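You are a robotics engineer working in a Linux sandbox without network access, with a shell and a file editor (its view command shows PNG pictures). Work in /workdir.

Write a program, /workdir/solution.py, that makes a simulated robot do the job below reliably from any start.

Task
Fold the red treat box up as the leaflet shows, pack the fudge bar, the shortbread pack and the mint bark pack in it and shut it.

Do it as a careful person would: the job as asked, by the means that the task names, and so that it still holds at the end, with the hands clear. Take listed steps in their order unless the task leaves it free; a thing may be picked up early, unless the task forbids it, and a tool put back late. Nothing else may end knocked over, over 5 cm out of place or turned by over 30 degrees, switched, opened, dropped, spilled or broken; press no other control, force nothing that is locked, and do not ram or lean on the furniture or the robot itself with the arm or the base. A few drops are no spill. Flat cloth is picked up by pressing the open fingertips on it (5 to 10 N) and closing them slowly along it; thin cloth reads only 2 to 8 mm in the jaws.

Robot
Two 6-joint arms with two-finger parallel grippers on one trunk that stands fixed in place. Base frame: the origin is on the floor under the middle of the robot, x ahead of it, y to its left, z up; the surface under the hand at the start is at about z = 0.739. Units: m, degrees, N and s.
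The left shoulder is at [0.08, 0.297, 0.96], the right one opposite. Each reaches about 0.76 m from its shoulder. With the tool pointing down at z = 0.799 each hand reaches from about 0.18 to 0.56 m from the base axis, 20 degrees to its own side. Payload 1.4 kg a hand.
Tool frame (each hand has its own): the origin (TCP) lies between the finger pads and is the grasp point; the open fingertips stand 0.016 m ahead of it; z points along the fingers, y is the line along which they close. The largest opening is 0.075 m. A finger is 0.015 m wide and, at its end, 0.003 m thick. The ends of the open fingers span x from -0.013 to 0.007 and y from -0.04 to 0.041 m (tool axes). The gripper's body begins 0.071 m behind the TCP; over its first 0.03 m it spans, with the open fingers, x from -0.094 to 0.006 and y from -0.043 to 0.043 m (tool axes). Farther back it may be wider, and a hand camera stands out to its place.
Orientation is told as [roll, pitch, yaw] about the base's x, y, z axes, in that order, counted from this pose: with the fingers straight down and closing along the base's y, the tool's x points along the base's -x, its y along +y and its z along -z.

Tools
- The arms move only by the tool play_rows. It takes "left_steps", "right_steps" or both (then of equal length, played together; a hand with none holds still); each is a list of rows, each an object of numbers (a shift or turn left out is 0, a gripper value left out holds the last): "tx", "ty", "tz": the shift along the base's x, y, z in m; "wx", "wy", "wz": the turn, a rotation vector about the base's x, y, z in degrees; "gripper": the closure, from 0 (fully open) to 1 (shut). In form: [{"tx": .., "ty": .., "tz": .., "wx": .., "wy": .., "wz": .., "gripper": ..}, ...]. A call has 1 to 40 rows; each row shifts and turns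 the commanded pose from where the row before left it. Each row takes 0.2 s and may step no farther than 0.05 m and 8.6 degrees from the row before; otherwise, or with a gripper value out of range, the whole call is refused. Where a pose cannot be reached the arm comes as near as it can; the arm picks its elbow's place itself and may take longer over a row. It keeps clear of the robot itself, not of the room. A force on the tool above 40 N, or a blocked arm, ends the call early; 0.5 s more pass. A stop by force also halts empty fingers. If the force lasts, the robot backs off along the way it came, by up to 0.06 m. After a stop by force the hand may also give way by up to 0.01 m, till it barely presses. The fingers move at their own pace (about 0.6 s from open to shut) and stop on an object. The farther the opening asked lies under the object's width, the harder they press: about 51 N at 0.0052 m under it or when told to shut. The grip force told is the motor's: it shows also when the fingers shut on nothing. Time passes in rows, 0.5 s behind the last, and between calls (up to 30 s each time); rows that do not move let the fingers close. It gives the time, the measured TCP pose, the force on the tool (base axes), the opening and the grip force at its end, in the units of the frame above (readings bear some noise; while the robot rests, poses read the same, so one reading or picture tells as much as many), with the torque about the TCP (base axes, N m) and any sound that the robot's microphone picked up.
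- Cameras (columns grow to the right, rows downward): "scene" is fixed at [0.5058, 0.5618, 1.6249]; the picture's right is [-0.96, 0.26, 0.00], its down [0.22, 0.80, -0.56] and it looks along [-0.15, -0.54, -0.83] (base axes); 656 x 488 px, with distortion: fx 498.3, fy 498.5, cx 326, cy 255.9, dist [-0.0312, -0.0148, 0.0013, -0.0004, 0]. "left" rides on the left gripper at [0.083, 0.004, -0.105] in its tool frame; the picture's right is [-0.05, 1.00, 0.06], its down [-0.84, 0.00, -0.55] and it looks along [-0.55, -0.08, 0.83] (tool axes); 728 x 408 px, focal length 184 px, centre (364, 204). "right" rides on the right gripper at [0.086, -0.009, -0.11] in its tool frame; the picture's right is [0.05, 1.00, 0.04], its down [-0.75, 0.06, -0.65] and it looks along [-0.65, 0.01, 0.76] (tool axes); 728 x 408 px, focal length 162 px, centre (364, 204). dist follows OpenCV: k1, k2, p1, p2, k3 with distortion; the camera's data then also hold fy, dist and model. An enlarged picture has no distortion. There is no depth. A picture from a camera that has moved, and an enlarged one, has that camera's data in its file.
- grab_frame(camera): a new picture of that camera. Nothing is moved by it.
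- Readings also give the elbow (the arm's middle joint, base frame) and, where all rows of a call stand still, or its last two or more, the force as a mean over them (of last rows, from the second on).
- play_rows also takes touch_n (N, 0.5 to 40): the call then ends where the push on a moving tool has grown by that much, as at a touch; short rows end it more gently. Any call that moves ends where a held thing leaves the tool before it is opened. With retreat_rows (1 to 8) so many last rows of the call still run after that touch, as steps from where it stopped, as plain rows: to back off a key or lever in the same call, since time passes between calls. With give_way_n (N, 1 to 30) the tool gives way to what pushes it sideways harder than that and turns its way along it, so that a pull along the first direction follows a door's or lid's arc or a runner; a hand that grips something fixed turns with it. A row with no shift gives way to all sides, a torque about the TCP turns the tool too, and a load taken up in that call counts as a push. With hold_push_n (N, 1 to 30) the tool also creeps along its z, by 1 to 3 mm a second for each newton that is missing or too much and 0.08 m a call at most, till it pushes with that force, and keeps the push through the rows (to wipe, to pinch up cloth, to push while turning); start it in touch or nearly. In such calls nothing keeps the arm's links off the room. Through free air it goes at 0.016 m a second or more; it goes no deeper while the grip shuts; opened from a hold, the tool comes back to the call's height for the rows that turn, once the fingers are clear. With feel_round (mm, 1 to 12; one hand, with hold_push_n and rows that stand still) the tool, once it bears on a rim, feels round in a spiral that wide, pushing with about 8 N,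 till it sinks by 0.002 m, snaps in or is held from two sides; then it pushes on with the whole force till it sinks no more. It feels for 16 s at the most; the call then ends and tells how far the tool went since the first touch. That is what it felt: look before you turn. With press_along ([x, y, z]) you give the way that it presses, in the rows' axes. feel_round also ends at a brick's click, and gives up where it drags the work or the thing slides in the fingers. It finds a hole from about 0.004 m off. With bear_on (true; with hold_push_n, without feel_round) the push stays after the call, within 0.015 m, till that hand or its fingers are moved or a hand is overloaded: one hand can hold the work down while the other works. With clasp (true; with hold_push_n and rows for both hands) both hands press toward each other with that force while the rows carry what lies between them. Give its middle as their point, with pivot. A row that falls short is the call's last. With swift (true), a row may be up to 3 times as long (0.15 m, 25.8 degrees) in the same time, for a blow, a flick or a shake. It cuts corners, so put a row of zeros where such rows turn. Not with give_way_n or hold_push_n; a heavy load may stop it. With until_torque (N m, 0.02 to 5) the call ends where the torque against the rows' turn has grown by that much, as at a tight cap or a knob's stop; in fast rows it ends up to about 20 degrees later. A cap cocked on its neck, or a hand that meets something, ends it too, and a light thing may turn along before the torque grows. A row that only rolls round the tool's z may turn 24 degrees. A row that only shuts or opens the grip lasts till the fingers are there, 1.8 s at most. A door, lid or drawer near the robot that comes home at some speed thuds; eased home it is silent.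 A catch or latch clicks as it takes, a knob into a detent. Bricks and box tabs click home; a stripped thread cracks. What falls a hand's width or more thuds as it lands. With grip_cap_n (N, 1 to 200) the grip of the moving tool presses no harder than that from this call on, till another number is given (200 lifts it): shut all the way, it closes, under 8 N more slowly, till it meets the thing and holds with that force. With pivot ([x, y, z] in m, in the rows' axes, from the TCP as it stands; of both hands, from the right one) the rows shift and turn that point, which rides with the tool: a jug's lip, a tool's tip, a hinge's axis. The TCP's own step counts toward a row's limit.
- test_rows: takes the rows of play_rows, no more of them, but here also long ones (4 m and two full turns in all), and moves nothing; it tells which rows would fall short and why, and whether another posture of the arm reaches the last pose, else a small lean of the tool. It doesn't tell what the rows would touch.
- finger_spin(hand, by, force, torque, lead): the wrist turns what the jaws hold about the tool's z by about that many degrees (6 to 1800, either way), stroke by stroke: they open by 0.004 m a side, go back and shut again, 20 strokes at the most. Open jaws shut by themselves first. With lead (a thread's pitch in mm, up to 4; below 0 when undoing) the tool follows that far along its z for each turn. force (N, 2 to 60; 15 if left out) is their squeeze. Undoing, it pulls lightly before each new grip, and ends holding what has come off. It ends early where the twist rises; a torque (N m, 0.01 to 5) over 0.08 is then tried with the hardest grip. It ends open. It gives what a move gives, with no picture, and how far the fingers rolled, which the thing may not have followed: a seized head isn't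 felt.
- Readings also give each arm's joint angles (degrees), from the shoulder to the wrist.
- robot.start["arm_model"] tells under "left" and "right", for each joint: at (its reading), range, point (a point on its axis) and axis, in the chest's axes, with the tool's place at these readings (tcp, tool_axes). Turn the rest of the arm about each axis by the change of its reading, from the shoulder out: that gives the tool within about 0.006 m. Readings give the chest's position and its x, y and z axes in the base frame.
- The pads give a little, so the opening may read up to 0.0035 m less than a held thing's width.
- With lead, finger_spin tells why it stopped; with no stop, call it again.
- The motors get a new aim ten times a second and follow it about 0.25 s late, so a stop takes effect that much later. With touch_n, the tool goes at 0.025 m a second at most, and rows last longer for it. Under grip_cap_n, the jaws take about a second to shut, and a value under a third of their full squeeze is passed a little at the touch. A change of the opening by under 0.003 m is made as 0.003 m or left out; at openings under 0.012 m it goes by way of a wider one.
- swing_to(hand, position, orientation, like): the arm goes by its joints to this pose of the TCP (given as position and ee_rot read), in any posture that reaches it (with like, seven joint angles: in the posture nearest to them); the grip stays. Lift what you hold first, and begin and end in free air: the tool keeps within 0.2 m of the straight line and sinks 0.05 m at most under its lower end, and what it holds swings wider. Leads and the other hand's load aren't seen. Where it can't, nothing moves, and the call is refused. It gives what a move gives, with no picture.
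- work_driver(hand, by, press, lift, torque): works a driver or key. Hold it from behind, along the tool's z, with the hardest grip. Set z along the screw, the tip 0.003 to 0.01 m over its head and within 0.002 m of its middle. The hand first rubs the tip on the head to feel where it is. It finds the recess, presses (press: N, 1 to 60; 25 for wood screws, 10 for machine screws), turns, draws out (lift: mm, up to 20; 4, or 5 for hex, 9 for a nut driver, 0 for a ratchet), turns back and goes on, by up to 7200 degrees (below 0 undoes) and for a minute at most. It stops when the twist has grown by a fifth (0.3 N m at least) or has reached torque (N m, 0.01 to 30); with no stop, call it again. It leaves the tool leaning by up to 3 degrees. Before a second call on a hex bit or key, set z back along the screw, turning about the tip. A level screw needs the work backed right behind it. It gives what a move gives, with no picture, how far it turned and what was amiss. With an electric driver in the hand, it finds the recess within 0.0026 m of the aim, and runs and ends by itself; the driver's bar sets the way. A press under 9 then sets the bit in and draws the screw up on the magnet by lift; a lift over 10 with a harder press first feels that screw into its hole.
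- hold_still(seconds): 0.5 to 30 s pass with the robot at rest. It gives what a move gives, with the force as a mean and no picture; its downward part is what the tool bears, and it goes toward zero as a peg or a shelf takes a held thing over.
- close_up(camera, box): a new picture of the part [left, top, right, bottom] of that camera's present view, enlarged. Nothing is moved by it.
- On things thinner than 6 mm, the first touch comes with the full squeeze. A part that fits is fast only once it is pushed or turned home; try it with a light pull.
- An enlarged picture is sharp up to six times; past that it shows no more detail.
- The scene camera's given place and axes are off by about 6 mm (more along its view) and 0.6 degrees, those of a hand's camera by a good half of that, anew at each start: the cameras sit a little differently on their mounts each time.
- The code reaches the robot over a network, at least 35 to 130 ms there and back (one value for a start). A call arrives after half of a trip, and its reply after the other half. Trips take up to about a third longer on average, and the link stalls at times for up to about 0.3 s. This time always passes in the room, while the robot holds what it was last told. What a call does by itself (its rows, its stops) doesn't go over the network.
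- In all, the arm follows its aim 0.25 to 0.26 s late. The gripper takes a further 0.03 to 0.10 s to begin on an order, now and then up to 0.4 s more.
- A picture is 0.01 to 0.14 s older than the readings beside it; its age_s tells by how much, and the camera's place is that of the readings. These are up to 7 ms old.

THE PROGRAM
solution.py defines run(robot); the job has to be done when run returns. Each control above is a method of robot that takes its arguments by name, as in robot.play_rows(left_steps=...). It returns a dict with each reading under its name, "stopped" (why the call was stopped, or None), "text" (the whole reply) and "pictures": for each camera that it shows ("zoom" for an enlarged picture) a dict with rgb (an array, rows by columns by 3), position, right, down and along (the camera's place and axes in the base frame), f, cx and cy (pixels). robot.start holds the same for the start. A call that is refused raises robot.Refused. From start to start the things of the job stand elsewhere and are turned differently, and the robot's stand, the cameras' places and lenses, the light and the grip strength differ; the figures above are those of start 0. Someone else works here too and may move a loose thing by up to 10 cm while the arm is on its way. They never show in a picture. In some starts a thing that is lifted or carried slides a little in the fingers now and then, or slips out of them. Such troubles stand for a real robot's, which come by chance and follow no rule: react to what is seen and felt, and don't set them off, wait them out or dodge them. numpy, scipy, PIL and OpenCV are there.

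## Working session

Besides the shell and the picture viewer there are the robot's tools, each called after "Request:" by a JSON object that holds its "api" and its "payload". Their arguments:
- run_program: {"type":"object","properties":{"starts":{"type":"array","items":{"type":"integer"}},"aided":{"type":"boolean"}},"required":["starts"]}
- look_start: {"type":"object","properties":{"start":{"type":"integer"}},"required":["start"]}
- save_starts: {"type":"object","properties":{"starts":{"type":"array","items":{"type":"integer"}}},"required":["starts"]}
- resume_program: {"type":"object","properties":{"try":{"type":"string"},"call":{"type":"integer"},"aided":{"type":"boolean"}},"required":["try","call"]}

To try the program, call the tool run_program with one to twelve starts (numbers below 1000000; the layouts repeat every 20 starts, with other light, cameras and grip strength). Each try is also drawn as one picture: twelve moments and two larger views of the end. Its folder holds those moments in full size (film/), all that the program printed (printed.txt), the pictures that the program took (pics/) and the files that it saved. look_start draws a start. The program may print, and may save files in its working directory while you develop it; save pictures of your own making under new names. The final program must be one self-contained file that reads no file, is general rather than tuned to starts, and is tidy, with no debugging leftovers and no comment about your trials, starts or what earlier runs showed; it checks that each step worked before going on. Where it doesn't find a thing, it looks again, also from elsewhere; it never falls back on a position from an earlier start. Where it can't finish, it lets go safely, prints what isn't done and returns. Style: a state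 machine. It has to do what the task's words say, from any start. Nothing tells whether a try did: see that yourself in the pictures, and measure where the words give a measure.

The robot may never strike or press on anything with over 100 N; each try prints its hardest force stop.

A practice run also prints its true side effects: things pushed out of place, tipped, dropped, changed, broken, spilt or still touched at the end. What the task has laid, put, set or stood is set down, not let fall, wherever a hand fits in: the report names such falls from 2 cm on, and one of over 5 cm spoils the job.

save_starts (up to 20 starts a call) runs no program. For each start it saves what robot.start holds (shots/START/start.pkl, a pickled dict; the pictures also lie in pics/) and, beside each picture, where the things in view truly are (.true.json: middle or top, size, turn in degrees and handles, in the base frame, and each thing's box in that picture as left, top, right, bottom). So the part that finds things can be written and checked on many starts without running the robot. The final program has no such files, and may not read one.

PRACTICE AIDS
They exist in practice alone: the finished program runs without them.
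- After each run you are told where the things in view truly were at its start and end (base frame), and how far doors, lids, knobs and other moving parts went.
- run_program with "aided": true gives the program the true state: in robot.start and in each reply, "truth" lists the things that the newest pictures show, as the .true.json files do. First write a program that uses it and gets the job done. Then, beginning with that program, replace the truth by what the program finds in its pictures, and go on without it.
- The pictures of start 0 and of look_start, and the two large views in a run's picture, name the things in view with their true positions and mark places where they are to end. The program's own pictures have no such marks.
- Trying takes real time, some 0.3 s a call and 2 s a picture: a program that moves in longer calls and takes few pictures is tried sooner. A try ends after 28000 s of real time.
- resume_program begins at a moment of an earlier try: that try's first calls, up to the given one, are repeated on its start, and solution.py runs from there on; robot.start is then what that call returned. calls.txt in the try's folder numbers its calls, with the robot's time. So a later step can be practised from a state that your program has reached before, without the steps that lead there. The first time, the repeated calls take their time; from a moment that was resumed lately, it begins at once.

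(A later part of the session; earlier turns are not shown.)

```bash
cd /workdir && cat src/d_rig.py src/e_plan.py
```

```text
class Trouble(Exception):
    """A step did not go as planned."""


class Outdated(Exception):
    """A thing no longer lies where it did when the step was planned; nothing has been touched yet."""


class Stop(NamedTuple):
    """A point of a hand's path in the base frame; push is a force and where on the hand it acts."""
    pose: np.ndarray
    opening: float
    push: np.ndarray = np.zeros(6)
    speed: float = 0.08


class Rig:
    """Moves both arms along fingertip paths, making up for their errors and their friction."""
    ROW_S = 0.2
    JAW_RATE = 0.06

    def __init__(self, robot):
        self.robot = robot
        self.arms = {hand: Arm(hand, robot.start) for hand in HANDS}
        self.reply = robot.start
        self.clicks = 0

    def move(self, paths, rest=0, **options):
        """paths: for each hand the stops to pass; the hands reach their n-th stops together."""
        last = {hand: Stop(arm.tip_pose(arm.aim), arm.jaws, arm.push) for hand, arm in self.arms.items()}
        tracks = {hand: [] for hand in paths}
        for stops in zip(*paths.values()):
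            seconds = 0.0
            for hand, stop in zip(paths, stops):
                way = gap(last[hand].pose, stop.pose)
                seconds = max(seconds, np.linalg.norm(way[:3]) / stop.speed, np.linalg.norm(way[3:]) * 0.12 / stop.speed,
                              abs(stop.opening - last[hand].opening) / self.JAW_RATE,
                              np.linalg.norm(stop.push - last[hand].push) / 30)
            count = max(1, math.ceil(seconds / self.ROW_S - 0.05))
            for hand, stop in zip(paths, stops):
                A, last[hand] = last[hand], stop
                for s in np.arange(1, count + 1) / count:
                    q, room = self.arms[hand].joints_for(blend(A.pose, stop.pose, s))
                    if room < -0.06:
                        raise Trouble(f'the {hand} hand cannot reach {np.round(stop.pose[:3, 3], 3).tolist()}')
                    tracks[hand].append((q, A.opening + s * (stop.opening - A.opening), A.push + s * (stop.push - A.push)))
        self.play(tracks, rest, **options)

    def swing(self, hand, route, opening, **options):
        """Through joint space by way of the given joint angles."""
        arm = self.arms[hand]
        track = []
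        for a, b in zip([arm.aim] + list(route), route):
            pace = np.abs(b - a) / np.radians([30, 25, 25, 40, 45, 60])
            track += list(np.linspace(a, b, math.ceil(pace.max() / self.ROW_S) + 2)[1:])
        self.play({hand: [(q, opening, np.zeros(6)) for q in track]}, **options)
        self.anchor(hand)

    def anchor(self, hand):
        """Rows are relative, so an absolute order now and then keeps the commanded pose known."""
        arm = self.arms[hand]
        attitude = Rotation.from_matrix(arm.commanded[:3, :3] @ TOOL_DOWN).as_euler('xyz', degrees=True)
        with suppress(self.robot.Refused):
            arm.read(self.robot.swing_to(hand=hand, position=arm.commanded[:3, 3].tolist(), orientation=attitude.tolist()))

    def play(self, tracks, rest=0, leads=None, **options):
        """tracks: for each hand and row the joint angles, the opening and the push."""
        rows = [{} for _ in next(iter(tracks.values()))]
        for hand, track in tracks.items():
            arm = self.arms[hand]
            for row, (q, opening, push) in zip(rows, track):
                strain, lag = arm.strain(q, push), arm.lag(q)
                urge = 12 * (q - arm.aim) + (strain - arm.strain(q, arm.push)) * [1, 1, 1, 0, 0, 0]
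                arm.lead = np.clip(arm.lead + urge, -lag, lag) if leads is None else leads[hand]
                sent = np.clip(q + arm.lead + strain, arm.chain.low + 0.005, arm.chain.high - 0.005)
                arm.aim, arm.jaws, arm.push = q, opening, push
                row[hand] = arm.chain.forward(sent), opening
        self.send(rows + rows[-1:] * rest, **options)

    def send(self, rows, carrying=False, **options):
        """rows: for each row and hand the pose to command and the opening."""
        while rows:
            steps, reached = {hand: [] for hand in rows[0]}, []
            before = {hand: self.arms[hand].commanded for hand in steps}
            for row in rows:
                ways = {hand: gap(before[hand], row[hand][0]) * np.repeat([1, 180 / math.pi], 3) for hand in row}
                parts = math.ceil(max(max(np.linalg.norm(w[:3]) / 0.049, np.linalg.norm(w[3:]) / 8.5, 1) for w in ways.values()))
                if len(reached) + parts > 40:
                    break
                reached += [len(set(reached))] * parts
                for hand, (before[hand], opening) in row.items():
                    step = dict(zip(('tx', 'ty', 'tz', 'wx', 'wy', 'wz'), (ways[hand] / parts).tolist()))
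                    steps[hand] += [dict(step, gripper=float(np.clip(1 - opening / FULL_OPENING, 0, 1)))] * parts
            self.reply = self.robot.play_rows(**{hand + '_steps': steps[hand] for hand in steps}, **options)
            text = self.reply['text']
            self.clicks += sum(line.count('click') for line in text.splitlines() if 'heard' in line)
            extra = [l for l in text.split('\n') if not l.startswith(('left_', 'right_', 'time', 'chest', 'stops so')) and 'joints allow' not in l]  # DEV
            if extra: P('NOTE', [e[:150] for e in extra])  # DEV
            cut = self.reply['stopped'] or 'out of reach' in text
            for hand, arm in self.arms.items():
                arm.read(self.reply)
                if hand in steps:
                    arm.commanded = arm.reading if cut else before[hand]
            if not cut:
                rows = rows[reached[-1] + 1:]
            elif 'left the tool' in text and not carrying:
                for hand in steps:
                    self.anchor(hand)
                row = re.search(r'stopped in row (\d+)', text)
                rows = rows[reached[min(int(row[1]), len(reached)) - 1 if row else -1]:]
            else:
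                for hand in steps:
                    self.arms[hand].aim, self.arms[hand].push = self.arms[hand].q, np.zeros(6)
                raise Trouble('a hand fell short of its path')

    def settle(self, hand, within=0.0015, tries=4):
        """Nudges the joints against their friction till the fingertips are where they were sent."""
        arm = self.arms[hand]
        for _ in range(tries):
            if np.linalg.norm(arm.miss()) < within:
                break
            error = arm.aim - arm.loaded()
            sign = np.sign(error) * (np.abs(error) > np.radians([0.07, 0.07, 0.07, 0.12, 0.15, 0.4]))
            lead = sign * np.maximum(sign * (arm.lead + error), 0.85 * arm.lag(arm.q))
            self.play({hand: [(arm.aim, arm.jaws, arm.push)]}, rest=1, leads={hand: lead})


def build_hand():
    """The hand as spheres in the fingertip frame (mm): centre, radius and which jaw moves it."""
    spheres = []
    for height, count in ((1, 2), (10, 2), (20, 3), (32, 4), (45, 4), (58, 4), (74, 5)):
        radius = np.interp(height, [0, 27, 66], [1.2, 3, 11.5])
        heel = np.interp(height, [0, 50, 72], [-5, -50, -92])
        for x in np.linspace(7 - radius, heel + radius, count):
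            spheres += [(x, jaw * radius, -height, radius, jaw) for jaw in (-1, 1)]
    spheres += [(x, y, -102, 17, 0) for x in (-8, -44, -80) for y in (-42, -14, 14, 42)]
    spheres += [(-44, 0, -145, 32, 0), (20, 0, -135, 10, 0), (55, 0, -135, 10, 0), (92, 0, -132, 18, 0)]
    return np.array(spheres)


HAND_SPHERES = build_hand()
PACK_HALF = np.array([0.052, 0.021, 0.0105])
PACK_SPINE = np.linspace([-0.04, 0, 0], [0.04, 0, 0], 5)


class Block(NamedTuple):
    """A cuboid that the arms keep clear of."""
    pose: np.ndarray
    half: np.ndarray


def panel_blocks(box, angles, leave_out=()):
    blocks = []
    for name, T in panel_poses(angles).items():
        if name not in leave_out:
            low, high = np.min(PANELS[name][3], axis=0), np.max(PANELS[name][3], axis=0)
            blocks.append(Block(box @ T @ pose(None, np.r_[low + high, 0] * MM / 2), np.r_[high - low, 3] * MM / 2))
    return blocks


class Scene(NamedTuple):
    """What the arms work on and keep clear of, as it is or as it will be."""
    box: np.ndarray
    angles: dict
    packs: dict
    room: 'Room'

    def after(self, angles):
        return self._replace(angles={**self.angles, **angles})

    def without(self, pack):
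        return self._replace(packs={name: T for name, T in self.packs.items() if name != pack})

    def card_clearance(self, spheres, leave_out=()):
        table = Block(self.box @ pose(None, [0, 0, -0.1 - HALF_CARD * MM]), np.array([2, 2, 0.1]))
        return block_clearance(*spheres, panel_blocks(self.box, self.angles, leave_out) + [table])

    def pack_clearance(self, spheres):
        return block_clearance(*spheres, [Block(T, PACK_HALF) for T in self.packs.values()])

    def supports(self, points):
        """Whether the table is under points that are given in the box frame, in mm."""
        return self.room.inset(apply(self.box, np.asarray(points) * MM)).min() > 0.012


def hand_spheres(opening, bare=0.0):
    hand = HAND_SPHERES[-HAND_SPHERES[:, 2] >= bare]
    return hand[:, :3] * MM + np.outer(hand[:, 4], [0, opening / 2, 0]), hand[:, 3] * MM


def arm_spheres(arm, q, opening, bare=0.0, tip=None):
    """Centres and radii of spheres that cover hand, wrist and forearm, but for `bare` mm of the fingers."""
    local, radii = hand_spheres(opening, bare)
    tip = arm.tip_pose(q) if tip is None else tip
    ends = limb_ends(arm.chain, q)
    limbs = np.concatenate([ends[..., 5:7, 0, :], ends[..., 3:9, 1, :][..., [0, 2, 4], :],
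                            np.linspace(ends[..., 8, 0, :], ends[..., 8, 1, :], 5, axis=-2)], axis=-2)
    true_from_read = tip @ pose(None, [0, 0, -TIP]) @ inverse(arm.chain.forward(q))
    return (np.concatenate([apply(tip, local), apply(true_from_read, limbs)], axis=-2),
            np.r_[radii, np.full(limbs.shape[-2], 0.038)])


def block_clearance(centres, radii, blocks):
    least = np.full(centres.shape[:-2], 1.0)
    for block in blocks:
        beyond = np.abs((centres - block.pose[:3, 3]) @ block.pose[:3, :3]) - block.half
        distance = np.sqrt((np.maximum(beyond, 0) ** 2).sum(axis=-1))
        least = np.minimum(least, (distance - radii).min(axis=-1))
    return least


def attitudes(tilts, yaw_step=15):
    """Attitudes of the hand: leaning by the given angles to all sides, and turned about its own axis."""
    result = []
    for tilt in tilts:
        for way in range(0, 360 if tilt else 1, 30):
            lean = turn([cos(way), sin(way), 0], tilt)
            result += list(lean @ spin(2, np.radians(np.arange(0, 360, yaw_step))) @ TOOL_DOWN)
    return np.array(result)


ANY_WAY = attitudes((0, 12, 24, 36, 44))


def across(closing, leans, pointing=-UP):
    """Attitudes whose jaws close along a line, either way round, leaning about that line by the given angles."""
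    return np.array([np.c_[np.cross(y, pointing), y, pointing] @ turn([0, 1, 0], lean)
                     for y in (unit(closing), -unit(closing)) for lean in leans])


def overhang(R, direction):
    """By how many degrees the leading edge of the shut fingers leans toward a level direction."""
    edges = R @ np.array([(x, y, -27) for x in (-24, 0) for y in (-3.7, 3.7)]).T
    return np.degrees(np.arctan2(np.asarray(direction) @ edges, UP @ edges)).max(axis=-1)


class Key(NamedTuple):
    """A moment of a stroke, in the box frame and in mm.

    at: where the fingertip is; that is the middle between the two, unless `other` gives the direction
    from the working finger to the other one. turned: the hand's turn from its chosen attitude.
    angles: the creases that differ at this moment from what they are before the stroke."""
    at: tuple
    opening: float = 0.0
    force: tuple = (0, 0, 0)
    turned: np.ndarray = np.eye(3)
    other: tuple = (0, 0, 0)
    angles: dict = {}
    speed: float = 0.06
    squeeze: float = 0.0
    contact: tuple = (0, 0, 0)

    def stop(self, box, attitude):
        R = self.turned @ attitude
        contact = (self.contact - np.sign(R[..., 1] @ self.other)[..., None] * [0, self.opening / 2, 0]) * MM
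        place = np.asarray(self.at) * MM - (R @ contact[..., None])[..., 0]
        force = np.broadcast_to(box[:3, :3] @ self.force, contact.shape)
        return Stop(box @ pose(R, place), max(self.opening - self.squeeze, 0) * MM,
                    np.concatenate([force, contact], -1), self.speed)


class Role(NamedTuple):
    """One way for a hand to do its part: its keys, the attitudes to choose from and what each costs.

    touches: the panels that the last `depth` mm of the fingers may meet. stroke: what the keys stem from."""
    keys: list
    attitudes: np.ndarray
    cost: np.ndarray = 0.0
    touches: tuple = ()
    depth: float = 50.0
    stroke: object = None


class Part(NamedTuple):
    """A role as given to a hand."""
    hand: str
    attitude: np.ndarray
    role: Role
    merit: float
    limbs: np.ndarray


def shortfall(margin, enough):
    """Cost of a margin: none where it is enough, and growing steeply as it goes to zero."""
    return np.where(margin > 0, 10 * np.maximum(1 - margin / enough, 0) ** 2, np.inf)


class Planner:
    """Chooses hands and attitudes for strokes, shunning those that have just failed, and finds free ways."""

    def __init__(self, arms):
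        self.arms = arms
        self.random = np.random.default_rng(0)
        self.shunned = []
        self.why = []  # DEV

    def parts(self, scene, hand, role, states=({},), keep=40):
        """The best attitudes for a role; states are further crease angles to keep clear of at its last key."""
        arm = self.arms[hand]
        R, cost = role.attitudes, np.broadcast_to(role.cost, len(role.attitudes))
        cost = cost + sum(0.5 + 2 * np.isclose(R, part.attitude).all(axis=(1, 2)) for part in self.shunned if part.hand == hand)
        margins, limbs = np.ones((len(R), 5)), np.zeros((len(R), 0, 2, len(LIMBS), 2, 3))
        for key in role.keys:
            stop = key.stop(scene.box, R)
            q, room = arm.joints_for(stop.pose)
            both = np.stack([q, q + arm.strain(q, stop.push)], axis=1)
            room = np.minimum(room, np.minimum(both - arm.chain.low, arm.chain.high - both).min(axis=(1, 2)))
            ends = limb_ends(arm.chain, both)
            limbs = np.concatenate([limbs, ends[:, None]], axis=1)
            whole, lower, upper = (arm_spheres(arm, q, key.opening * MM, bare, stop.pose) for bare in (0, 15, role.depth))
            card = np.ones(len(R))
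            for angles in states if key is role.keys[-1] else [{}]:
                then = scene.after({**key.angles, **angles})
                card = np.min([card, then.card_clearance(lower, role.touches),
                               then.card_clearance(upper, set(PANELS) - set(role.touches))], axis=0)
            margins = np.minimum(margins, np.c_[room - 0.035, trunk_clearance(ends).min(axis=1) - 0.004, card - 0.002,
                                                scene.pack_clearance(whole) - 0.002, scene.room.clearance(whole) - 0.003])
            fit = (margins > 0).all(axis=1)
            if not fit.any():
                self.why.append((hand, I(key.at), I((margins > 0).sum(0)), I(margins[np.argmax((margins * [0.15, 1, 1, 1, 1]).min(1))] * [57, 1e3, 1e3, 1e3, 1e3])))  # DEV
                return []
            R, cost, margins, limbs = R[fit], cost[fit], margins[fit], limbs[fit]
        cost = cost + shortfall(margins, np.array([0.15, 0.02, 0.01, 0.01, 0.025])).sum(axis=1)
        order = list(np.argsort(cost))
        return [Part(hand, R[i], role, -cost[i], limbs[i]) for i in order[:keep // 2] + order[keep // 2:4 * keep:7]]

    def solo(self, scene, roles):
        """The best hand and attitude for one of the roles, which come in the order of preference."""
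        best = None
        for role in roles:
            if best and best.merit > -np.min(role.cost) - 0.3:
                break
            for part in self.parts(scene, 'left', role, keep=2) + self.parts(scene, 'right', role, keep=2):
                if best is None or part.merit > best.merit:
                    best = part
        if best is None:
            raise Trouble('no hand can reach it')
        return [best]

    def duet(self, scene, works, helps, together=False):
        """A part for each hand. The helper waits at its last key, unless both pass their keys together."""
        best, pair = -np.inf, None
        states = [{} if together else key.angles for role in works[:1] for key in role.keys]
        states = [s for i, s in enumerate(states) if s not in states[:i]]
        for worker, helper in (HANDS, HANDS[::-1]):
            working = [part for role in works for part in self.parts(scene, worker, role)]
            helping = [part for role in helps if working for part in self.parts(scene, helper, role, states)]
            self.why.append((worker, len(working), len(helping)))  # DEV
            if not helping:
                continue
            merits = np.array([part.merit for part in helping])
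            others = np.array([part.limbs if together else part.limbs[-1:] for part in helping])
            for work in sorted(working, key=lambda part: -part.merit):
                hopeful = np.flatnonzero(work.merit + merits > best)
                if not len(hopeful):
                    break
                apart = np.ones(len(hopeful))
                for n in reversed(range(len(work.limbs))):
                    apart = np.minimum(apart, arms_clearance(others[hopeful, n * together], work.limbs[n]).min(axis=1))
                    hopeful, apart = hopeful[apart > 0.012], apart[apart > 0.012]
                merit = work.merit + merits[hopeful] - shortfall(apart - 0.012, 0.03)
                if len(merit) and merit.max() > best:
                    best, other = merit.max(), helping[hopeful[merit.argmax()]]
                    pair = [work._replace(merit=best - other.merit), other]
        if pair is None:
            raise Trouble('the hands cannot both reach their places')
        return pair

    def clearances(self, scene, hand, q, opening, load=None):
        """How far joint angles keep an arm, and the points of a load in its fingertip frame, from each kind of thing."""
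        arm, other = self.arms[hand], self.arms[OTHER[hand]]
        ends = limb_ends(arm.chain, q)
        centres, radii = spheres = arm_spheres(arm, q, opening)
        if load is not None:
            spheres = np.concatenate([centres, apply(arm.tip_pose(q), load)], axis=-2), np.r_[radii, [0.012] * len(load)]
        margins = [scene.card_clearance(spheres), scene.pack_clearance(spheres), scene.room.clearance(spheres) - 0.01,
                   trunk_clearance(ends) - 0.002]
        for held in (other.aim, other.chain.solve(other.commanded)[0]):
            margins.append(arms_clearance(ends, limb_ends(other.chain, held)) - 0.012)
        return np.stack(margins, axis=-1)

    def route(self, scene, hand, goal, opening, load=None):
        """Joint angles to pass on a free way to the goal."""
        arm = self.arms[hand]
        ends = np.array([arm.aim, goal])
        at_ends = self.clearances(scene, hand, ends, opening, load) - 0.004
        if at_ends[1].min() < -0.014:
            raise Trouble(f'there is no room for the {hand} hand')
        routes = ends[None]
        for spread in (0.15, 0.3, 0.5, 0.7, 0.7, 0.7, 0.7):
            routes = routes[np.argsort(np.abs(np.diff(routes, axis=1)).sum(axis=(1, 2)))]
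            for samples, kept in ((3, 40), (8, 8), (32, 1)):
                ways = np.linspace(routes[:, :-1], routes[:, 1:], samples, axis=2)
                from_ends = np.linalg.norm(ways[..., None, :] - ends, axis=-1)
                wanted = np.minimum((at_ends + 0.03 * from_ends[..., None]).min(axis=-2), 0.02)
                routes = routes[(self.clearances(scene, hand, ways, opening, load) >= wanted).all(axis=(1, 2, 3))][:kept]
            if len(routes):
                return routes[0, 1:]
            shares = np.sort(self.random.uniform(-0.2, 1.2, (150, 2, 1)).clip(0, 1), axis=1)
            noise = self.random.normal(0, spread, (150, 1, 6)) + self.random.normal(0, spread / 2, (150, 2, 6))
            raised = self.random.uniform(0, 2 * spread, (150, 1, 1)) * np.array([0, -0.6, -0.4, 0.6, 0, 0])
            vias = ends[0] + shares * (goal - ends[0]) + noise * self.random.uniform(0, 1, (150, 1, 1)) + raised
            inset = np.array([0.1, 0.1, 0.1, 0.1, 0.35, 0.1])
            vias = np.clip(vias, arm.chain.low + inset + [0, 0, 0.5, 0, 0, 0], arm.chain.high - inset)
            routes = np.concatenate([np.tile(ends[:1], (150, 1, 1)), vias, np.tile(ends[1:], (150, 1, 1))], axis=1)
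        raise Trouble(f'the {hand} hand has no free way')
```

```bash
cd /workdir && cat src/f_eye.py src/g_room.py
```

```text
# Turns steps at quarter pixels into the blurred slopes that a camera shows at half pixels.
EDGE_BLUR = np.exp(-(np.arange(-3.875, 4, 0.25)[:, None] - np.arange(-4, 4.1, 0.5)) ** 2 / 1.28) / 4


def body_spheres(arm, q, opening):
    """Spheres that cover all that a camera can see of an arm."""
    centres, radii = (part[:len(HAND_SPHERES)] for part in arm_spheres(arm, q, opening))
    ends = limb_ends(arm.chain, q)
    limbs = np.concatenate([np.linspace(*ends[n], count) for n, count in enumerate(LIMB_BEADS)])
    true_from_read = arm.wrist_pose(q) @ inverse(arm.chain.forward(q))
    return np.r_[centres, apply(true_from_read, limbs)], np.r_[radii, np.repeat(LIMBS[:, 7] * MM, LIMB_BEADS)]


def blocked(origin, rays, centres, radii):
    """Which of the unit rays meet one of the spheres; spheres round the origin do not count."""
    ways = (centres - origin).astype(np.float32)
    grazing = (ways * ways).sum(axis=1) - radii ** 2
    apart = grazing > 0.04 ** 2
    return (rays.astype(np.float32) @ ways[apart].T > np.sqrt(grazing[apart]).astype(np.float32)).any(axis=-1)


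def behind_trunk(origin, rays):
    """Which of the rays meet the plate that the arms stand on."""
    hidden = False
    for height in PLATE_HEIGHTS:
        reach = (height - origin[..., 2]) / np.minimum(rays[..., 2], -1e-6)
        x, y = origin[..., 0] + reach * rays[..., 0], origin[..., 1] + reach * rays[..., 1]
        hidden |= (reach > 0) & (x < TRUNK_FRONT + 0.018) & (np.abs(y) < 0.43)
    return hidden


def plane_grid(middle, cells, cell):
    steps = np.arange(-cells, cells + 1) * cell
    return middle + np.stack(np.broadcast_arrays(steps[None], steps[:, None], 0), axis=-1)


def tint(colours, grey):
    """How far colours differ from a grey in hue and saturation, and the logarithm of their brightness against it."""
    logs = np.log(colours / grey.astype(np.float32) + 0.08)
    return np.hypot(logs[..., 0] - logs[..., 1], logs[..., 2] - logs[..., 1]), logs[..., 1]


def commonest(colours):
    colour = np.median(colours, axis=0) + 1
    for share in (70, 50):
        off, bright = tint(colours, colour)
        distance = off + 0.2 * np.abs(bright)
        colour = colours[distance <= np.percentile(distance, share)].mean(axis=0) + 1e-3
    return colour


class Sight(View):
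    """A picture made ready for measuring: where the robot is in it, and how much of each pixel is red card."""
    COARSE = 4

    def __init__(self, camera, picture, tracker):
        super().__init__(picture)
        self.camera = camera
        self.pose = tracker.camera_pose(self)
        nudges = np.eye(len(tracker.x[tracker.PART[camera]])) * 1e-4
        self.response = np.array([gap(self.pose, tracker.camera_pose(self, nudge)) for nudge in nudges]).T * 1e4
        columns, rows = ((np.arange(n // self.COARSE) + 0.5) * self.COARSE - 0.5 for n in self.size)
        rays = self.rays(np.stack(np.meshgrid(columns, rows), axis=-1))
        self.free = 1 - behind_trunk(self.pose[:3, 3], rays).astype(np.float32)
        for hand, arm in tracker.arms.items():
            centres, radii = body_spheres(arm, arm.loaded(), arm.opening)
            self.free[blocked(self.pose[:3, 3], rays, centres, radii + (0.005 if hand == camera else 0.008))] = 0
        self.adapted = False
        self.learn_colours(np.array([200.0, 85.0, 75.0]), np.array([85.0, 78.0, 75.0]))

    def learn_colours(self, card, table):
        self.card, self.table = card, table
        shares = self.rgb[..., :2].astype(np.float32) @ np.linalg.inv([card[:2], table[:2]]).astype(np.float32)
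        self.cover = np.clip(shares[..., 0] / np.maximum(shares.sum(axis=-1), 0.08), 0, 1)

    def shows(self, pixels):
        return self.inside(pixels) & (sample(self.free, (pixels + 0.5) / self.COARSE - 0.5) > 0.99)

    def evidence(self, pixels):
        """From -1 for no card to 1 for card; 0 where the picture does not tell."""
        return np.clip(sample(self.cover, pixels) * 4 - 2, -1, 1) * self.shows(pixels)

    def adapt(self, frames):
        """Takes the colours of card and table from where they are expected."""
        points = plane_grid(apply(frames[0], [0, 0.07, 0]), 24, 0.015).reshape(-1, 3)
        pixels = self.project(points)
        red = cast(frames, self.pose[:3, 3], points - self.pose[:3, 3]) > 0
        colours, evidence = sample(self.rgb, pixels).astype(float), self.evidence(pixels)
        lit = self.shows(pixels) & (colours[:, 0] > 40)
        card, table = colours[lit & red & (evidence > -1)], colours[lit & ~red & (evidence == -1)]
        if min(len(card), len(table)) > 30:
            self.learn_colours(np.median(card, axis=0), commonest(table))
            self.adapted = True


class Fit(NamedTuple):
    """share: how many of the expected edge points were found where the fitted box has them."""
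    share: float
    x: np.ndarray
    cov: np.ndarray
    expected: np.ndarray
    found: np.ndarray

    def shows(self, crease):
        n = CREASES.index(crease)
        found = self.found[RIM_MOVED_BY[self.expected, n]]
        return found.sum() > max(6, 0.55 * len(found)) and np.diag(self.cov)[Tracker.ANGLES][n] < math.radians(2.5) ** 2


class Tracker:
    """An iterated Kalman filter that fits the box, and the errors of arms and cameras, to edges in pictures."""
    PART = {'left': slice(0, 30), 'right': slice(30, 60), 'scene': slice(60, 66)}
    PLACE, ANGLES = slice(66, 70), slice(70, 84)
    FLEETING = np.r_[24:30, 54:60]
    SEARCHES = None, (0.13, range(-12, 13, 3)), (0.6, range(-90, 90, 4)), (0.6, range(90, 270, 4))

    def __init__(self, arms, height):
        self.arms = arms
        self.x = np.r_[Arm.ERROR_MEAN, Arm.ERROR_MEAN, np.zeros(6), 0.4, 0, height, 0, np.zeros(14)]
        spread = np.r_[Arm.ERROR_SPREAD, Arm.ERROR_SPREAD, [0.008] * 3, [0.009] * 3, [0.01] * 18]
        self.cov = np.diag(spread ** 2)
        self.firm = {}
        for hand, arm in arms.items():
            arm.errors = self.x[self.PART[hand]]

    @property
    def box(self):
        return pose(spin(2, self.x[69]), self.x[66:69])

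    @box.setter
    def box(self, T):
        self.x[[66, 67, 69]] = T[0, 3], T[1, 3], math.atan2(T[1, 0], T[0, 0])

    @property
    def angles(self):
        return dict(zip(CREASES, np.degrees(self.x[self.ANGLES]).tolist()))

    def expect(self, angles):
        self.x[self.ANGLES] = np.radians(list({**self.angles, **angles}.values()))

    def frames(self):
        return panel_frames(self.box, self.angles)

    def camera_pose(self, sight, change=0.0):
        errors = self.x[self.PART[sight.camera]] + change
        if sight.camera in self.arms:
            return self.arms[sight.camera].camera_pose(errors)
        return pose(rotvec_matrix(errors[3:]) @ sight.told[:3, :3], sight.told[:3, 3] + errors[:3])

    def tip_jacobian(self, hand, q):
        """How the fingertips' place against the box depends on the state, for a stack of joint angles."""
        arm = self.arms[hand]
        jacobian = np.zeros((len(q), 3, len(self.x)))
        jacobian[..., 66:69] = -np.eye(3)
        for n, nudge in enumerate(np.eye(30)[:24] * 1e-4, self.PART[hand].start):
            jacobian[..., n] = (arm.wrist_pose(q, arm.errors + nudge) - arm.wrist_pose(q))[:, :3, 3] * 1e4
        return jacobian

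    def tip_spread(self, hand, q):
        jacobian = self.tip_jacobian(hand, q)
        return ((jacobian @ self.cov) * jacobian).sum(axis=(1, 2))

    def touch(self, hand):
        """Learns from fingertips that are pressed on the card: they are at the height that they were sent to."""
        arm = self.arms[hand]
        row, miss = self.tip_jacobian(hand, arm.q[None])[0, 2], arm.miss()[2] + MM
        if abs(miss) < 0.008:
            gain = self.cov @ row / (row @ self.cov @ row + (1.3 * MM) ** 2)
            self.x -= gain * miss
            self.cov = self.cov - np.outer(gain, row @ self.cov)

    def locate(self, sights, reach, turns, cell=0.005):
        """Slides and turns the box's silhouette over the table, and puts the box where it fits best."""
        cells, more = 70, int(reach / cell)
        middle, frames = apply(self.box, [0, 0.075, 0]), self.frames()
        scores = np.zeros((len(turns), 2 * more + 1, 2 * more + 1), np.float32)
        for sight in sights:
            origin = sight.pose[:3, 3]
            shape = cast(frames, origin, plane_grid(middle, cells, cell) - origin)
            shape -= cv2.GaussianBlur(shape, (0, 0), 4)
            evidence = sight.evidence(sight.project(plane_grid(middle, cells + more, cell)))
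            for score, angle in zip(scores, turns):
                turned = cv2.warpAffine(shape, cv2.getRotationMatrix2D((cells, cells), -angle, 1), shape.shape)
                score += cv2.matchTemplate(evidence, turned, cv2.TM_CCORR)
        n, row, column = np.unravel_index(scores.argmax(), scores.shape)
        shift = np.array([column - more, row - more, 0]) * cell
        self.box = pose(None, shift) @ about(middle, UP, turns[n]) @ self.box

    def scan(self, sights, ranges):
        """Tries some creases at all angles in their ranges, and keeps those that best explain the pictures."""
        step = (2.0, 5.0, 12.0)[len(ranges) - 1]
        trials = np.array(list(itertools.product(*(np.arange(low, high + 1, step) for low, high in ranges.values()))))
        frames = [panel_frames(self.box, {**self.angles, **dict(zip(ranges, trial))}) for trial in trials]
        swept = np.concatenate([rim_points(f)[moved_by(ranges)] for f in frames])
        scores = -240 * (((trials - [self.angles[name] for name in ranges]) / np.ptp(trials, axis=0)) ** 2).sum(axis=1)
        for sight in sights:
            pixels = sight.project(swept)
            seen = sight.inside(pixels)
            area = np.zeros(sight.cover.shape, np.uint8)
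            if seen.sum() > 20:
                cv2.fillConvexPoly(area, cv2.convexHull(pixels[seen].astype(np.int32)), 1)
                pixels = np.argwhere(cv2.dilate(area, np.ones((7, 7))))[:, ::-1]
                stride = len(pixels) // 9000 + 1
                rays, evidence = sight.rays(pixels[::stride]), sight.evidence(pixels[::stride])
                scores += [stride * cast(f, sight.pose[:3, 3], rays) @ evidence for f in frames]
        self.expect(dict(zip(ranges, trials[scores.argmax()])))

    def edges(self, sight, frames, chosen, narrowing):
        """How far across the expected edges the real ones lie: Jacobian, offsets, pixel size, search range."""
        origin, points = sight.pose[:3, 3], rim_points(frames)
        pixels = sight.project(points)
        across = np.cross(unit(points - origin), (frames[RIM_PANEL, :3, :3] @ RIM_TANGENT[..., None])[..., 0])
        chosen = np.flatnonzero(chosen & sight.shows(pixels) & sight.inside(pixels, 6) & (np.linalg.norm(across, axis=1) > 0.25))
        points, pixels, across = points[chosen], pixels[chosen], unit(across[chosen])
        way = sight.project(points + across * MM) - pixels
        size = MM / np.linalg.norm(way, axis=1)
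        rays = (points - origin)[:, None] + (across * size[:, None])[:, None] * np.arange(-4, 4.1, 0.25)[:, None]
        slopes = np.diff(cast(frames, origin, rays), axis=1) @ EDGE_BLUR
        strong = (slopes[:, 4:-4] ** 2).sum(axis=1) > 0.1
        if not strong.any():
            return np.zeros((0, len(self.x) + 4))
        chosen, points, pixels, across, way, size, slopes = (a[strong] for a in (chosen, points, pixels, across, way, size, slopes))

        jacobian = np.zeros((len(points), len(self.x)))
        jacobian[:, self.PART[sight.camera]] = -np.c_[across, np.cross(points - origin, across)] @ sight.response
        jacobian[:, self.PLACE] = np.c_[across, np.cross(points - frames[0, :3, 3], across)[:, 2]]
        for n, (T, name) in enumerate(zip(frames[1:], CREASES)):
            hinge, axis = apply(T, np.r_[PANELS[name][1], 0] * MM), T[:3, :3] @ PANELS[name][2]
            jacobian[:, self.ANGLES.start + n] = RIM_MOVED_BY[chosen, n] * (np.cross(points - hinge, across) @ axis)

        spread = np.sqrt(((jacobian @ self.cov) * jacobian).sum(axis=1)) / size
        ranges = np.maximum(np.minimum(2.5 * spread, 36) * narrowing, 2.5)
        steps = np.arange(-int(2 * ranges.max()) - 8.5, int(2 * ranges.max()) + 9) / 2
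        lines = pixels[:, None] + unit(way)[:, None] * steps[:, None]
        real = np.diff(sample(sight.cover, lines), axis=1) * sight.shows(lines)[:, 1:]
        match = np.einsum('nsk,nk->ns', np.lib.stride_tricks.sliding_window_view(real, 17, axis=1), slopes)
        match /= (slopes ** 2).sum(axis=1, keepdims=True)
        offsets = (np.arange(match.shape[1]) - match.shape[1] // 2) / 2
        best = (np.minimum(match, 0.6 + 0.1 * match) - 0.5 * (offsets / ranges[:, None]) ** 2)[:, 1:-1].argmax(axis=1) + 1
        before, peak, after = (match[np.arange(len(best)), best + n] for n in (-1, 0, 1))
        offset = offsets[best] + np.clip((after - before) / np.maximum(4 * (2 * peak - before - after), 1e-6), -0.7, 0.7)
        return np.c_[jacobian, np.where(peak > 0.3, offset, np.nan) * size, size, ranges * size, chosen]

    def refine(self, sights, leave_out=(), rounds=6):
        """Returns the new covariance, and for all expected edge points their index and whether they were found."""
        chosen = ~moved_by(leave_out)
        prior, known = self.x.copy(), np.linalg.inv(self.cov)
        for n in range(rounds):
            frames = self.frames()
            rows = np.concatenate([self.edges(sight, frames, chosen, 0.55 ** n) for sight in sights])
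            found = np.isfinite(rows[:, -4])
            jacobian, (offset, size, ranges, _) = rows[found, :-4], rows[found, -4:].T
            noise = np.hypot(0.22 * ranges, 0.3 * MM)
            step, miss = np.zeros(len(self.x)), 0.3 * offset
            for _ in range(5):
                weighted = jacobian.T / (4 * (noise ** 2 + miss ** 2) * (1 + (miss / noise / 3) ** 2))
                normal = known + weighted @ jacobian
                step = np.linalg.solve(normal, weighted @ offset + known @ (prior - self.x))
                miss = offset - jacobian @ step
            self.x += step
            for sight in sights:
                sight.pose = self.camera_pose(sight)
        found[found] = np.abs(miss) < size + 0.7 * MM
        self.miss = miss / size  # DEV
        return np.linalg.inv(normal), rows[:, -1].astype(int), found

    def renew(self, places, spread):
        self.cov[places, :] = self.cov[:, places] = 0
        self.cov[places, places] = np.square(spread)

    def fit(self, sights, doubts, search, drift):
        """Fits the box from where it is expected, or from where a coarse search puts it."""
        for sight in sights:
            sight.pose = self.camera_pose(sight)
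        if search:
            self.locate(sights, *search)
        for sight in sights:
            sight.adapt(self.frames())
        doubted = [name for ranges in doubts for name in ranges]
        bent = [abs(angle) > 1.5 or name in doubted for name, angle in self.angles.items()]
        self.x[self.ANGLES] *= bent
        self.expect(self.firm)
        spreads = np.select([[name in self.firm for name in CREASES], bent], [1, 4], 0.05)
        self.renew(self.FLEETING, np.tile(Arm.ERROR_SPREAD[24:], 2))
        self.cov[[66, 67, 69], [66, 67, 69]] += np.square([drift, drift, 4 * drift])
        self.renew(np.r_[self.ANGLES], np.radians(spreads))
        if doubts:
            self.refine(sights, doubted, 4)
            for ranges in doubts:
                self.scan(sights, ranges)
        cov, expected, found = self.refine(sights)
        return Fit(found.sum() / (len(found) + 10), self.x.copy(), cov, expected, found)

    def observe(self, sights, doubts=(), lost=False, drift=0.005):
        """Takes over the best fit, if the pictures bear it out. doubts: ranges of creases that have changed."""
        x, cov, fits = self.x.copy(), self.cov, []
        for search in self.SEARCHES[2 * lost:]:
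            self.x[:], self.cov = x, cov.copy()
            fits.append(self.fit(sights, doubts, search, 0.005 if search else drift))
            if fits[-1].share > 0.82 and not lost:
                break
        best = max(fits, key=lambda fit: fit.share)
        self.fits = fits  # DEV
        self.x[:], self.cov = (best.x, best.cov) if best.share > 0.6 else (x, cov)
        for sight in sights:
            sight.pose = self.camera_pose(sight)
        self.rest = self.x[self.FLEETING].copy()  # DEV
        self.x[self.FLEETING] = 0
        return best if best.share > 0.6 else None


PACK_HUES = {'mint bark pack': (135, 50), 'shortbread pack': (50, 19), 'fudge bar': (4, 26)}


class Room:
    """The table's outline and the height of what stands on it, on a grid in the base frame."""
    CELL = 0.01
    CORNER = np.array([-0.1, -1.0])
    SHAPE = 115, 210, 42

    def __init__(self, level, heights, edges=(), bare=False):
        self.level, self.heights, self.edges, self.bare = level, heights, np.reshape(edges, (-1, 3)), bare
        solid = np.arange(self.SHAPE[2]) * self.CELL < np.broadcast_to(heights, self.SHAPE[:2])[..., None]
        solid[-1, :, 0] = True
        self.distance = (ndimage.distance_transform_edt(~solid).astype(np.float32) - 0.5) * self.CELL

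    def clearance(self, spheres):
        centres, radii = spheres
        cells = (centres - np.r_[self.CORNER, self.level]).reshape(-1, 3).T / self.CELL
        distance = ndimage.map_coordinates(self.distance, cells, order=1, mode='nearest')
        return (distance.reshape(centres.shape[:-1]) - radii).min(axis=-1)

    def without(self, pack):
        """The room less what a pack and its shadow were taken for."""
        near = block_clearance(self.cells(pack[2, 3])[..., None, :], 0, [Block(pack, PACK_HALF)]) < 0.04
        return Room(self.level, self.heights * ~near, self.edges, self.bare) if np.any(self.heights * near) else self

    def inset(self, points):
        """How far points lie within the table's edges."""
        return (self.edges[:, 2] - points[..., :2] @ self.edges[:, :2].T).min(axis=-1, initial=1.0)

    @classmethod
    def cells(cls, level):
        flat = np.moveaxis(np.indices(cls.SHAPE[:2]), 0, -1) * cls.CELL + cls.CORNER
        return np.dstack([flat, np.full(cls.SHAPE[:2], level)])


def best_run(values):
    """Start and end of the stretch with the greatest sum."""
    sums = np.r_[0, np.cumsum(values)]
    end = (sums - np.minimum.accumulate(sums)).argmax()
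    return sums[:end + 1].argmin(), end


def table_edges(evidence):
    """The near, right and left edge of the rectangle that holds most of what looks like the table."""
    best, edges = -np.inf, None
    deep, wide = np.arange(-30, 130) * Room.CELL, np.arange(-130, 130) * Room.CELL
    for angle in range(-45, 46):
        ahead, left = np.array([cos(angle), sin(angle)]), np.array([-sin(angle), cos(angle)])
        cells = (deep[:, None, None] * ahead + wide[:, None] * left - Room.CORNER) / Room.CELL
        turned = sample(np.pad(evidence, 1, constant_values=-0.1), cells[..., ::-1] + 1)
        first, last = 105, 155
        for _ in range(3):
            near, far = best_run(turned[:, first:last].sum(axis=1))
            first, last = best_run(turned[near:far].sum(axis=0))
        score = turned[near:far, first:last].sum() + np.maximum(turned[far:, first:last], 0).sum()
        if score > best:
            best, edges = score, [(*-ahead, -deep[near]), (*-left, -wide[first]), (*left, wide[last - 1])]
    return np.array(edges)


def leaflet_slope(feet, places, blank):
    """A cap on heights: the one wide thing is the leaflet, which leans back from the side that faces the blank."""
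    labels, _ = ndimage.label(feet)
    caps = np.ones(feet.shape)
    for label in np.flatnonzero(np.bincount(labels.ravel())[1:] > 400) + 1:
        wide = (labels == label) & (np.linalg.norm(places - blank, axis=-1) < 0.6)
        if wide.any():
            depths = places[wide] @ np.array([(cos(angle), sin(angle)) for angle in range(-70, 71, 2)]).T
            depths -= depths.min(axis=0)
            caps[wide] = 0.02 + 1.7 * depths[:, (depths < 0.025).sum(axis=0).argmax()]
    return caps


def map_room(sights, scene):
    """What never looks like the table from any side stands on it, and reaches up till the table shows behind it."""
    level = scene.box[2, 3] - HALF_CARD * MM
    ground = Room.cells(level)
    origin = ground.mean(axis=(0, 1)) + 20 * UP
    ours = cast(panel_frames(scene.box, scene.angles), origin, ground - origin) > 0
    ours |= scene.pack_clearance((ground[..., None, :], 0)) < 0.012
    ours = ndimage.binary_dilation(ours, iterations=2)
    voxels = ground[:, :, None] + np.arange(0, 0.27, 0.02)[:, None] * UP
    shown, plain = np.zeros((2,) + voxels.shape[:3], np.float32)
    for sight in sights:
        off, bright = tint(cv2.GaussianBlur(sight.rgb.astype(np.float32), (0, 0), 1), sight.table)
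        like_table = ((off < 0.13 - 0.1 * np.clip(bright, -1, 0)) & (bright < 0.5)).astype(np.float32)
        pixels = sight.project(voxels)
        steep = unit(sight.pose[:3, 3] - voxels)[..., 2] > 0.4
        shown += sight.shows(pixels) & steep
        plain += sight.shows(pixels) & steep & (sample(cv2.medianBlur(like_table, 5), pixels) > 0.9)
    evidence = np.where(ours | (shown[..., 0] == 0), -0.01, 2 * plain[..., 0] / np.maximum(shown[..., 0], 1) - 1.1)
    evidence[(ground[..., 0] < 0.14) & (np.abs(ground[..., 1]) < 0.5)] = -0.05
    edges = table_edges(evidence.astype(np.float32))
    inset = edges[:, 2] - ground[..., :2] @ edges[:, :2].T
    solid = plain <= 0.2 * shown
    feet = ndimage.binary_opening(solid[..., 0] & (shown[..., 0] > 0) & ~ours & (inset.min(axis=-1) > 0.02), np.ones((3, 3)))
    heights = feet * (np.cumprod(solid, axis=-1).sum(axis=-1) + 1) * 0.02
    heights = np.minimum(heights, leaflet_slope(feet, ground[..., :2], scene.box[:2, 3]))
    heights[(inset[..., 0] > 0) & (inset.min(axis=-1) < -0.03)] = 0.05
    map_room.debug = evidence, feet  # DEV
    return Room(level, heights, edges, (ours | ~solid[..., 0]) & (inset.min(axis=-1) > 0))


def pack_templates(cell):
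    """For each turn of a pack: how its wrapper's colour and its label's brightness are laid out."""
    turns, templates = np.arange(0, 180, 5), []
    grid = plane_grid(np.zeros(3), int(0.076 / cell), cell) / MM
    for angle in turns:
        along, aside = np.moveaxis(np.abs(grid @ turn(UP, angle)), -1, 0)[:2]
        label, core, top, near, far = (np.clip((np.minimum(a - along, b - aside)) * MM / cell + 0.5, 0, 1)
                                       for a, b in ((33, 11), (37, 13), (50, 20), (54, 24), (66, 36)))
        label, rim, round_about = (area / area.sum() for area in (label, top - core, far - near))
        templates.append(np.dstack([rim - 0.6 * label - 0.4 * round_about, 0.5 * (label - round_about)]).astype(np.float32))
    return turns, templates


def find_pack(name, sights, middle, reach, cell=0.003):
    """The pose of a pack that stands on a level near the middle, and how well it matches (up to about 1)."""
    turns, templates = pack_templates(cell)
    cells, border = int(reach / cell), len(templates[0]) // 2
    grid = plane_grid(middle + 2 * PACK_HALF * UP, cells + border, cell)
    features, weights = np.zeros(grid.shape[:2] + (2,)), np.full(grid.shape[:2], 0.01)
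    for sight in sights:
        pixels, way = sight.project(grid), sight.pose[:3, 3] - grid
        detail = np.minimum(sight.focal[0] * MM * way[..., 2] / (way * way).sum(axis=-1), 0.7)
        weight = sight.shows(pixels) * (detail * unit(way)[..., 2]) ** 2
        colours = sample(sight.rgb, pixels) / sight.table.astype(np.float32) + np.float32(0.04)
        hue, saturation, _ = cv2.split(cv2.cvtColor(colours, cv2.COLOR_RGB2HSV))
        off = np.abs((hue - PACK_HUES[name][0] + 180) % 360 - 180) / PACK_HUES[name][1]
        wrapper = np.clip(4 - 3.2 * off, 0, 1) * np.clip(saturation / 0.3 - 0.4, 0, 1)
        features += weight[..., None] * np.dstack([wrapper, np.log(np.clip(colours.min(axis=-1), 0.7, 2.0))])
        weights += weight
    features = (features / weights[..., None]).astype(np.float32)
    colour, label = (np.array([cv2.matchTemplate(features[..., n], template[..., n], cv2.TM_CCORR) for template in templates])
                     for n in (0, 1))
    scores = colour + np.minimum(label, colour)
    n, row, column = np.unravel_index(scores.argmax(), scores.shape)
    before, peak, after = scores[[n - 1, n, (n + 1) % len(turns)], row, column]
    angle = turns[n] + 2.5 * (after - before) / max(2 * peak - before - after, 1e-6)
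    return pose(turn(UP, angle), grid[row + border, column + border] - PACK_HALF * UP), float(peak)
```

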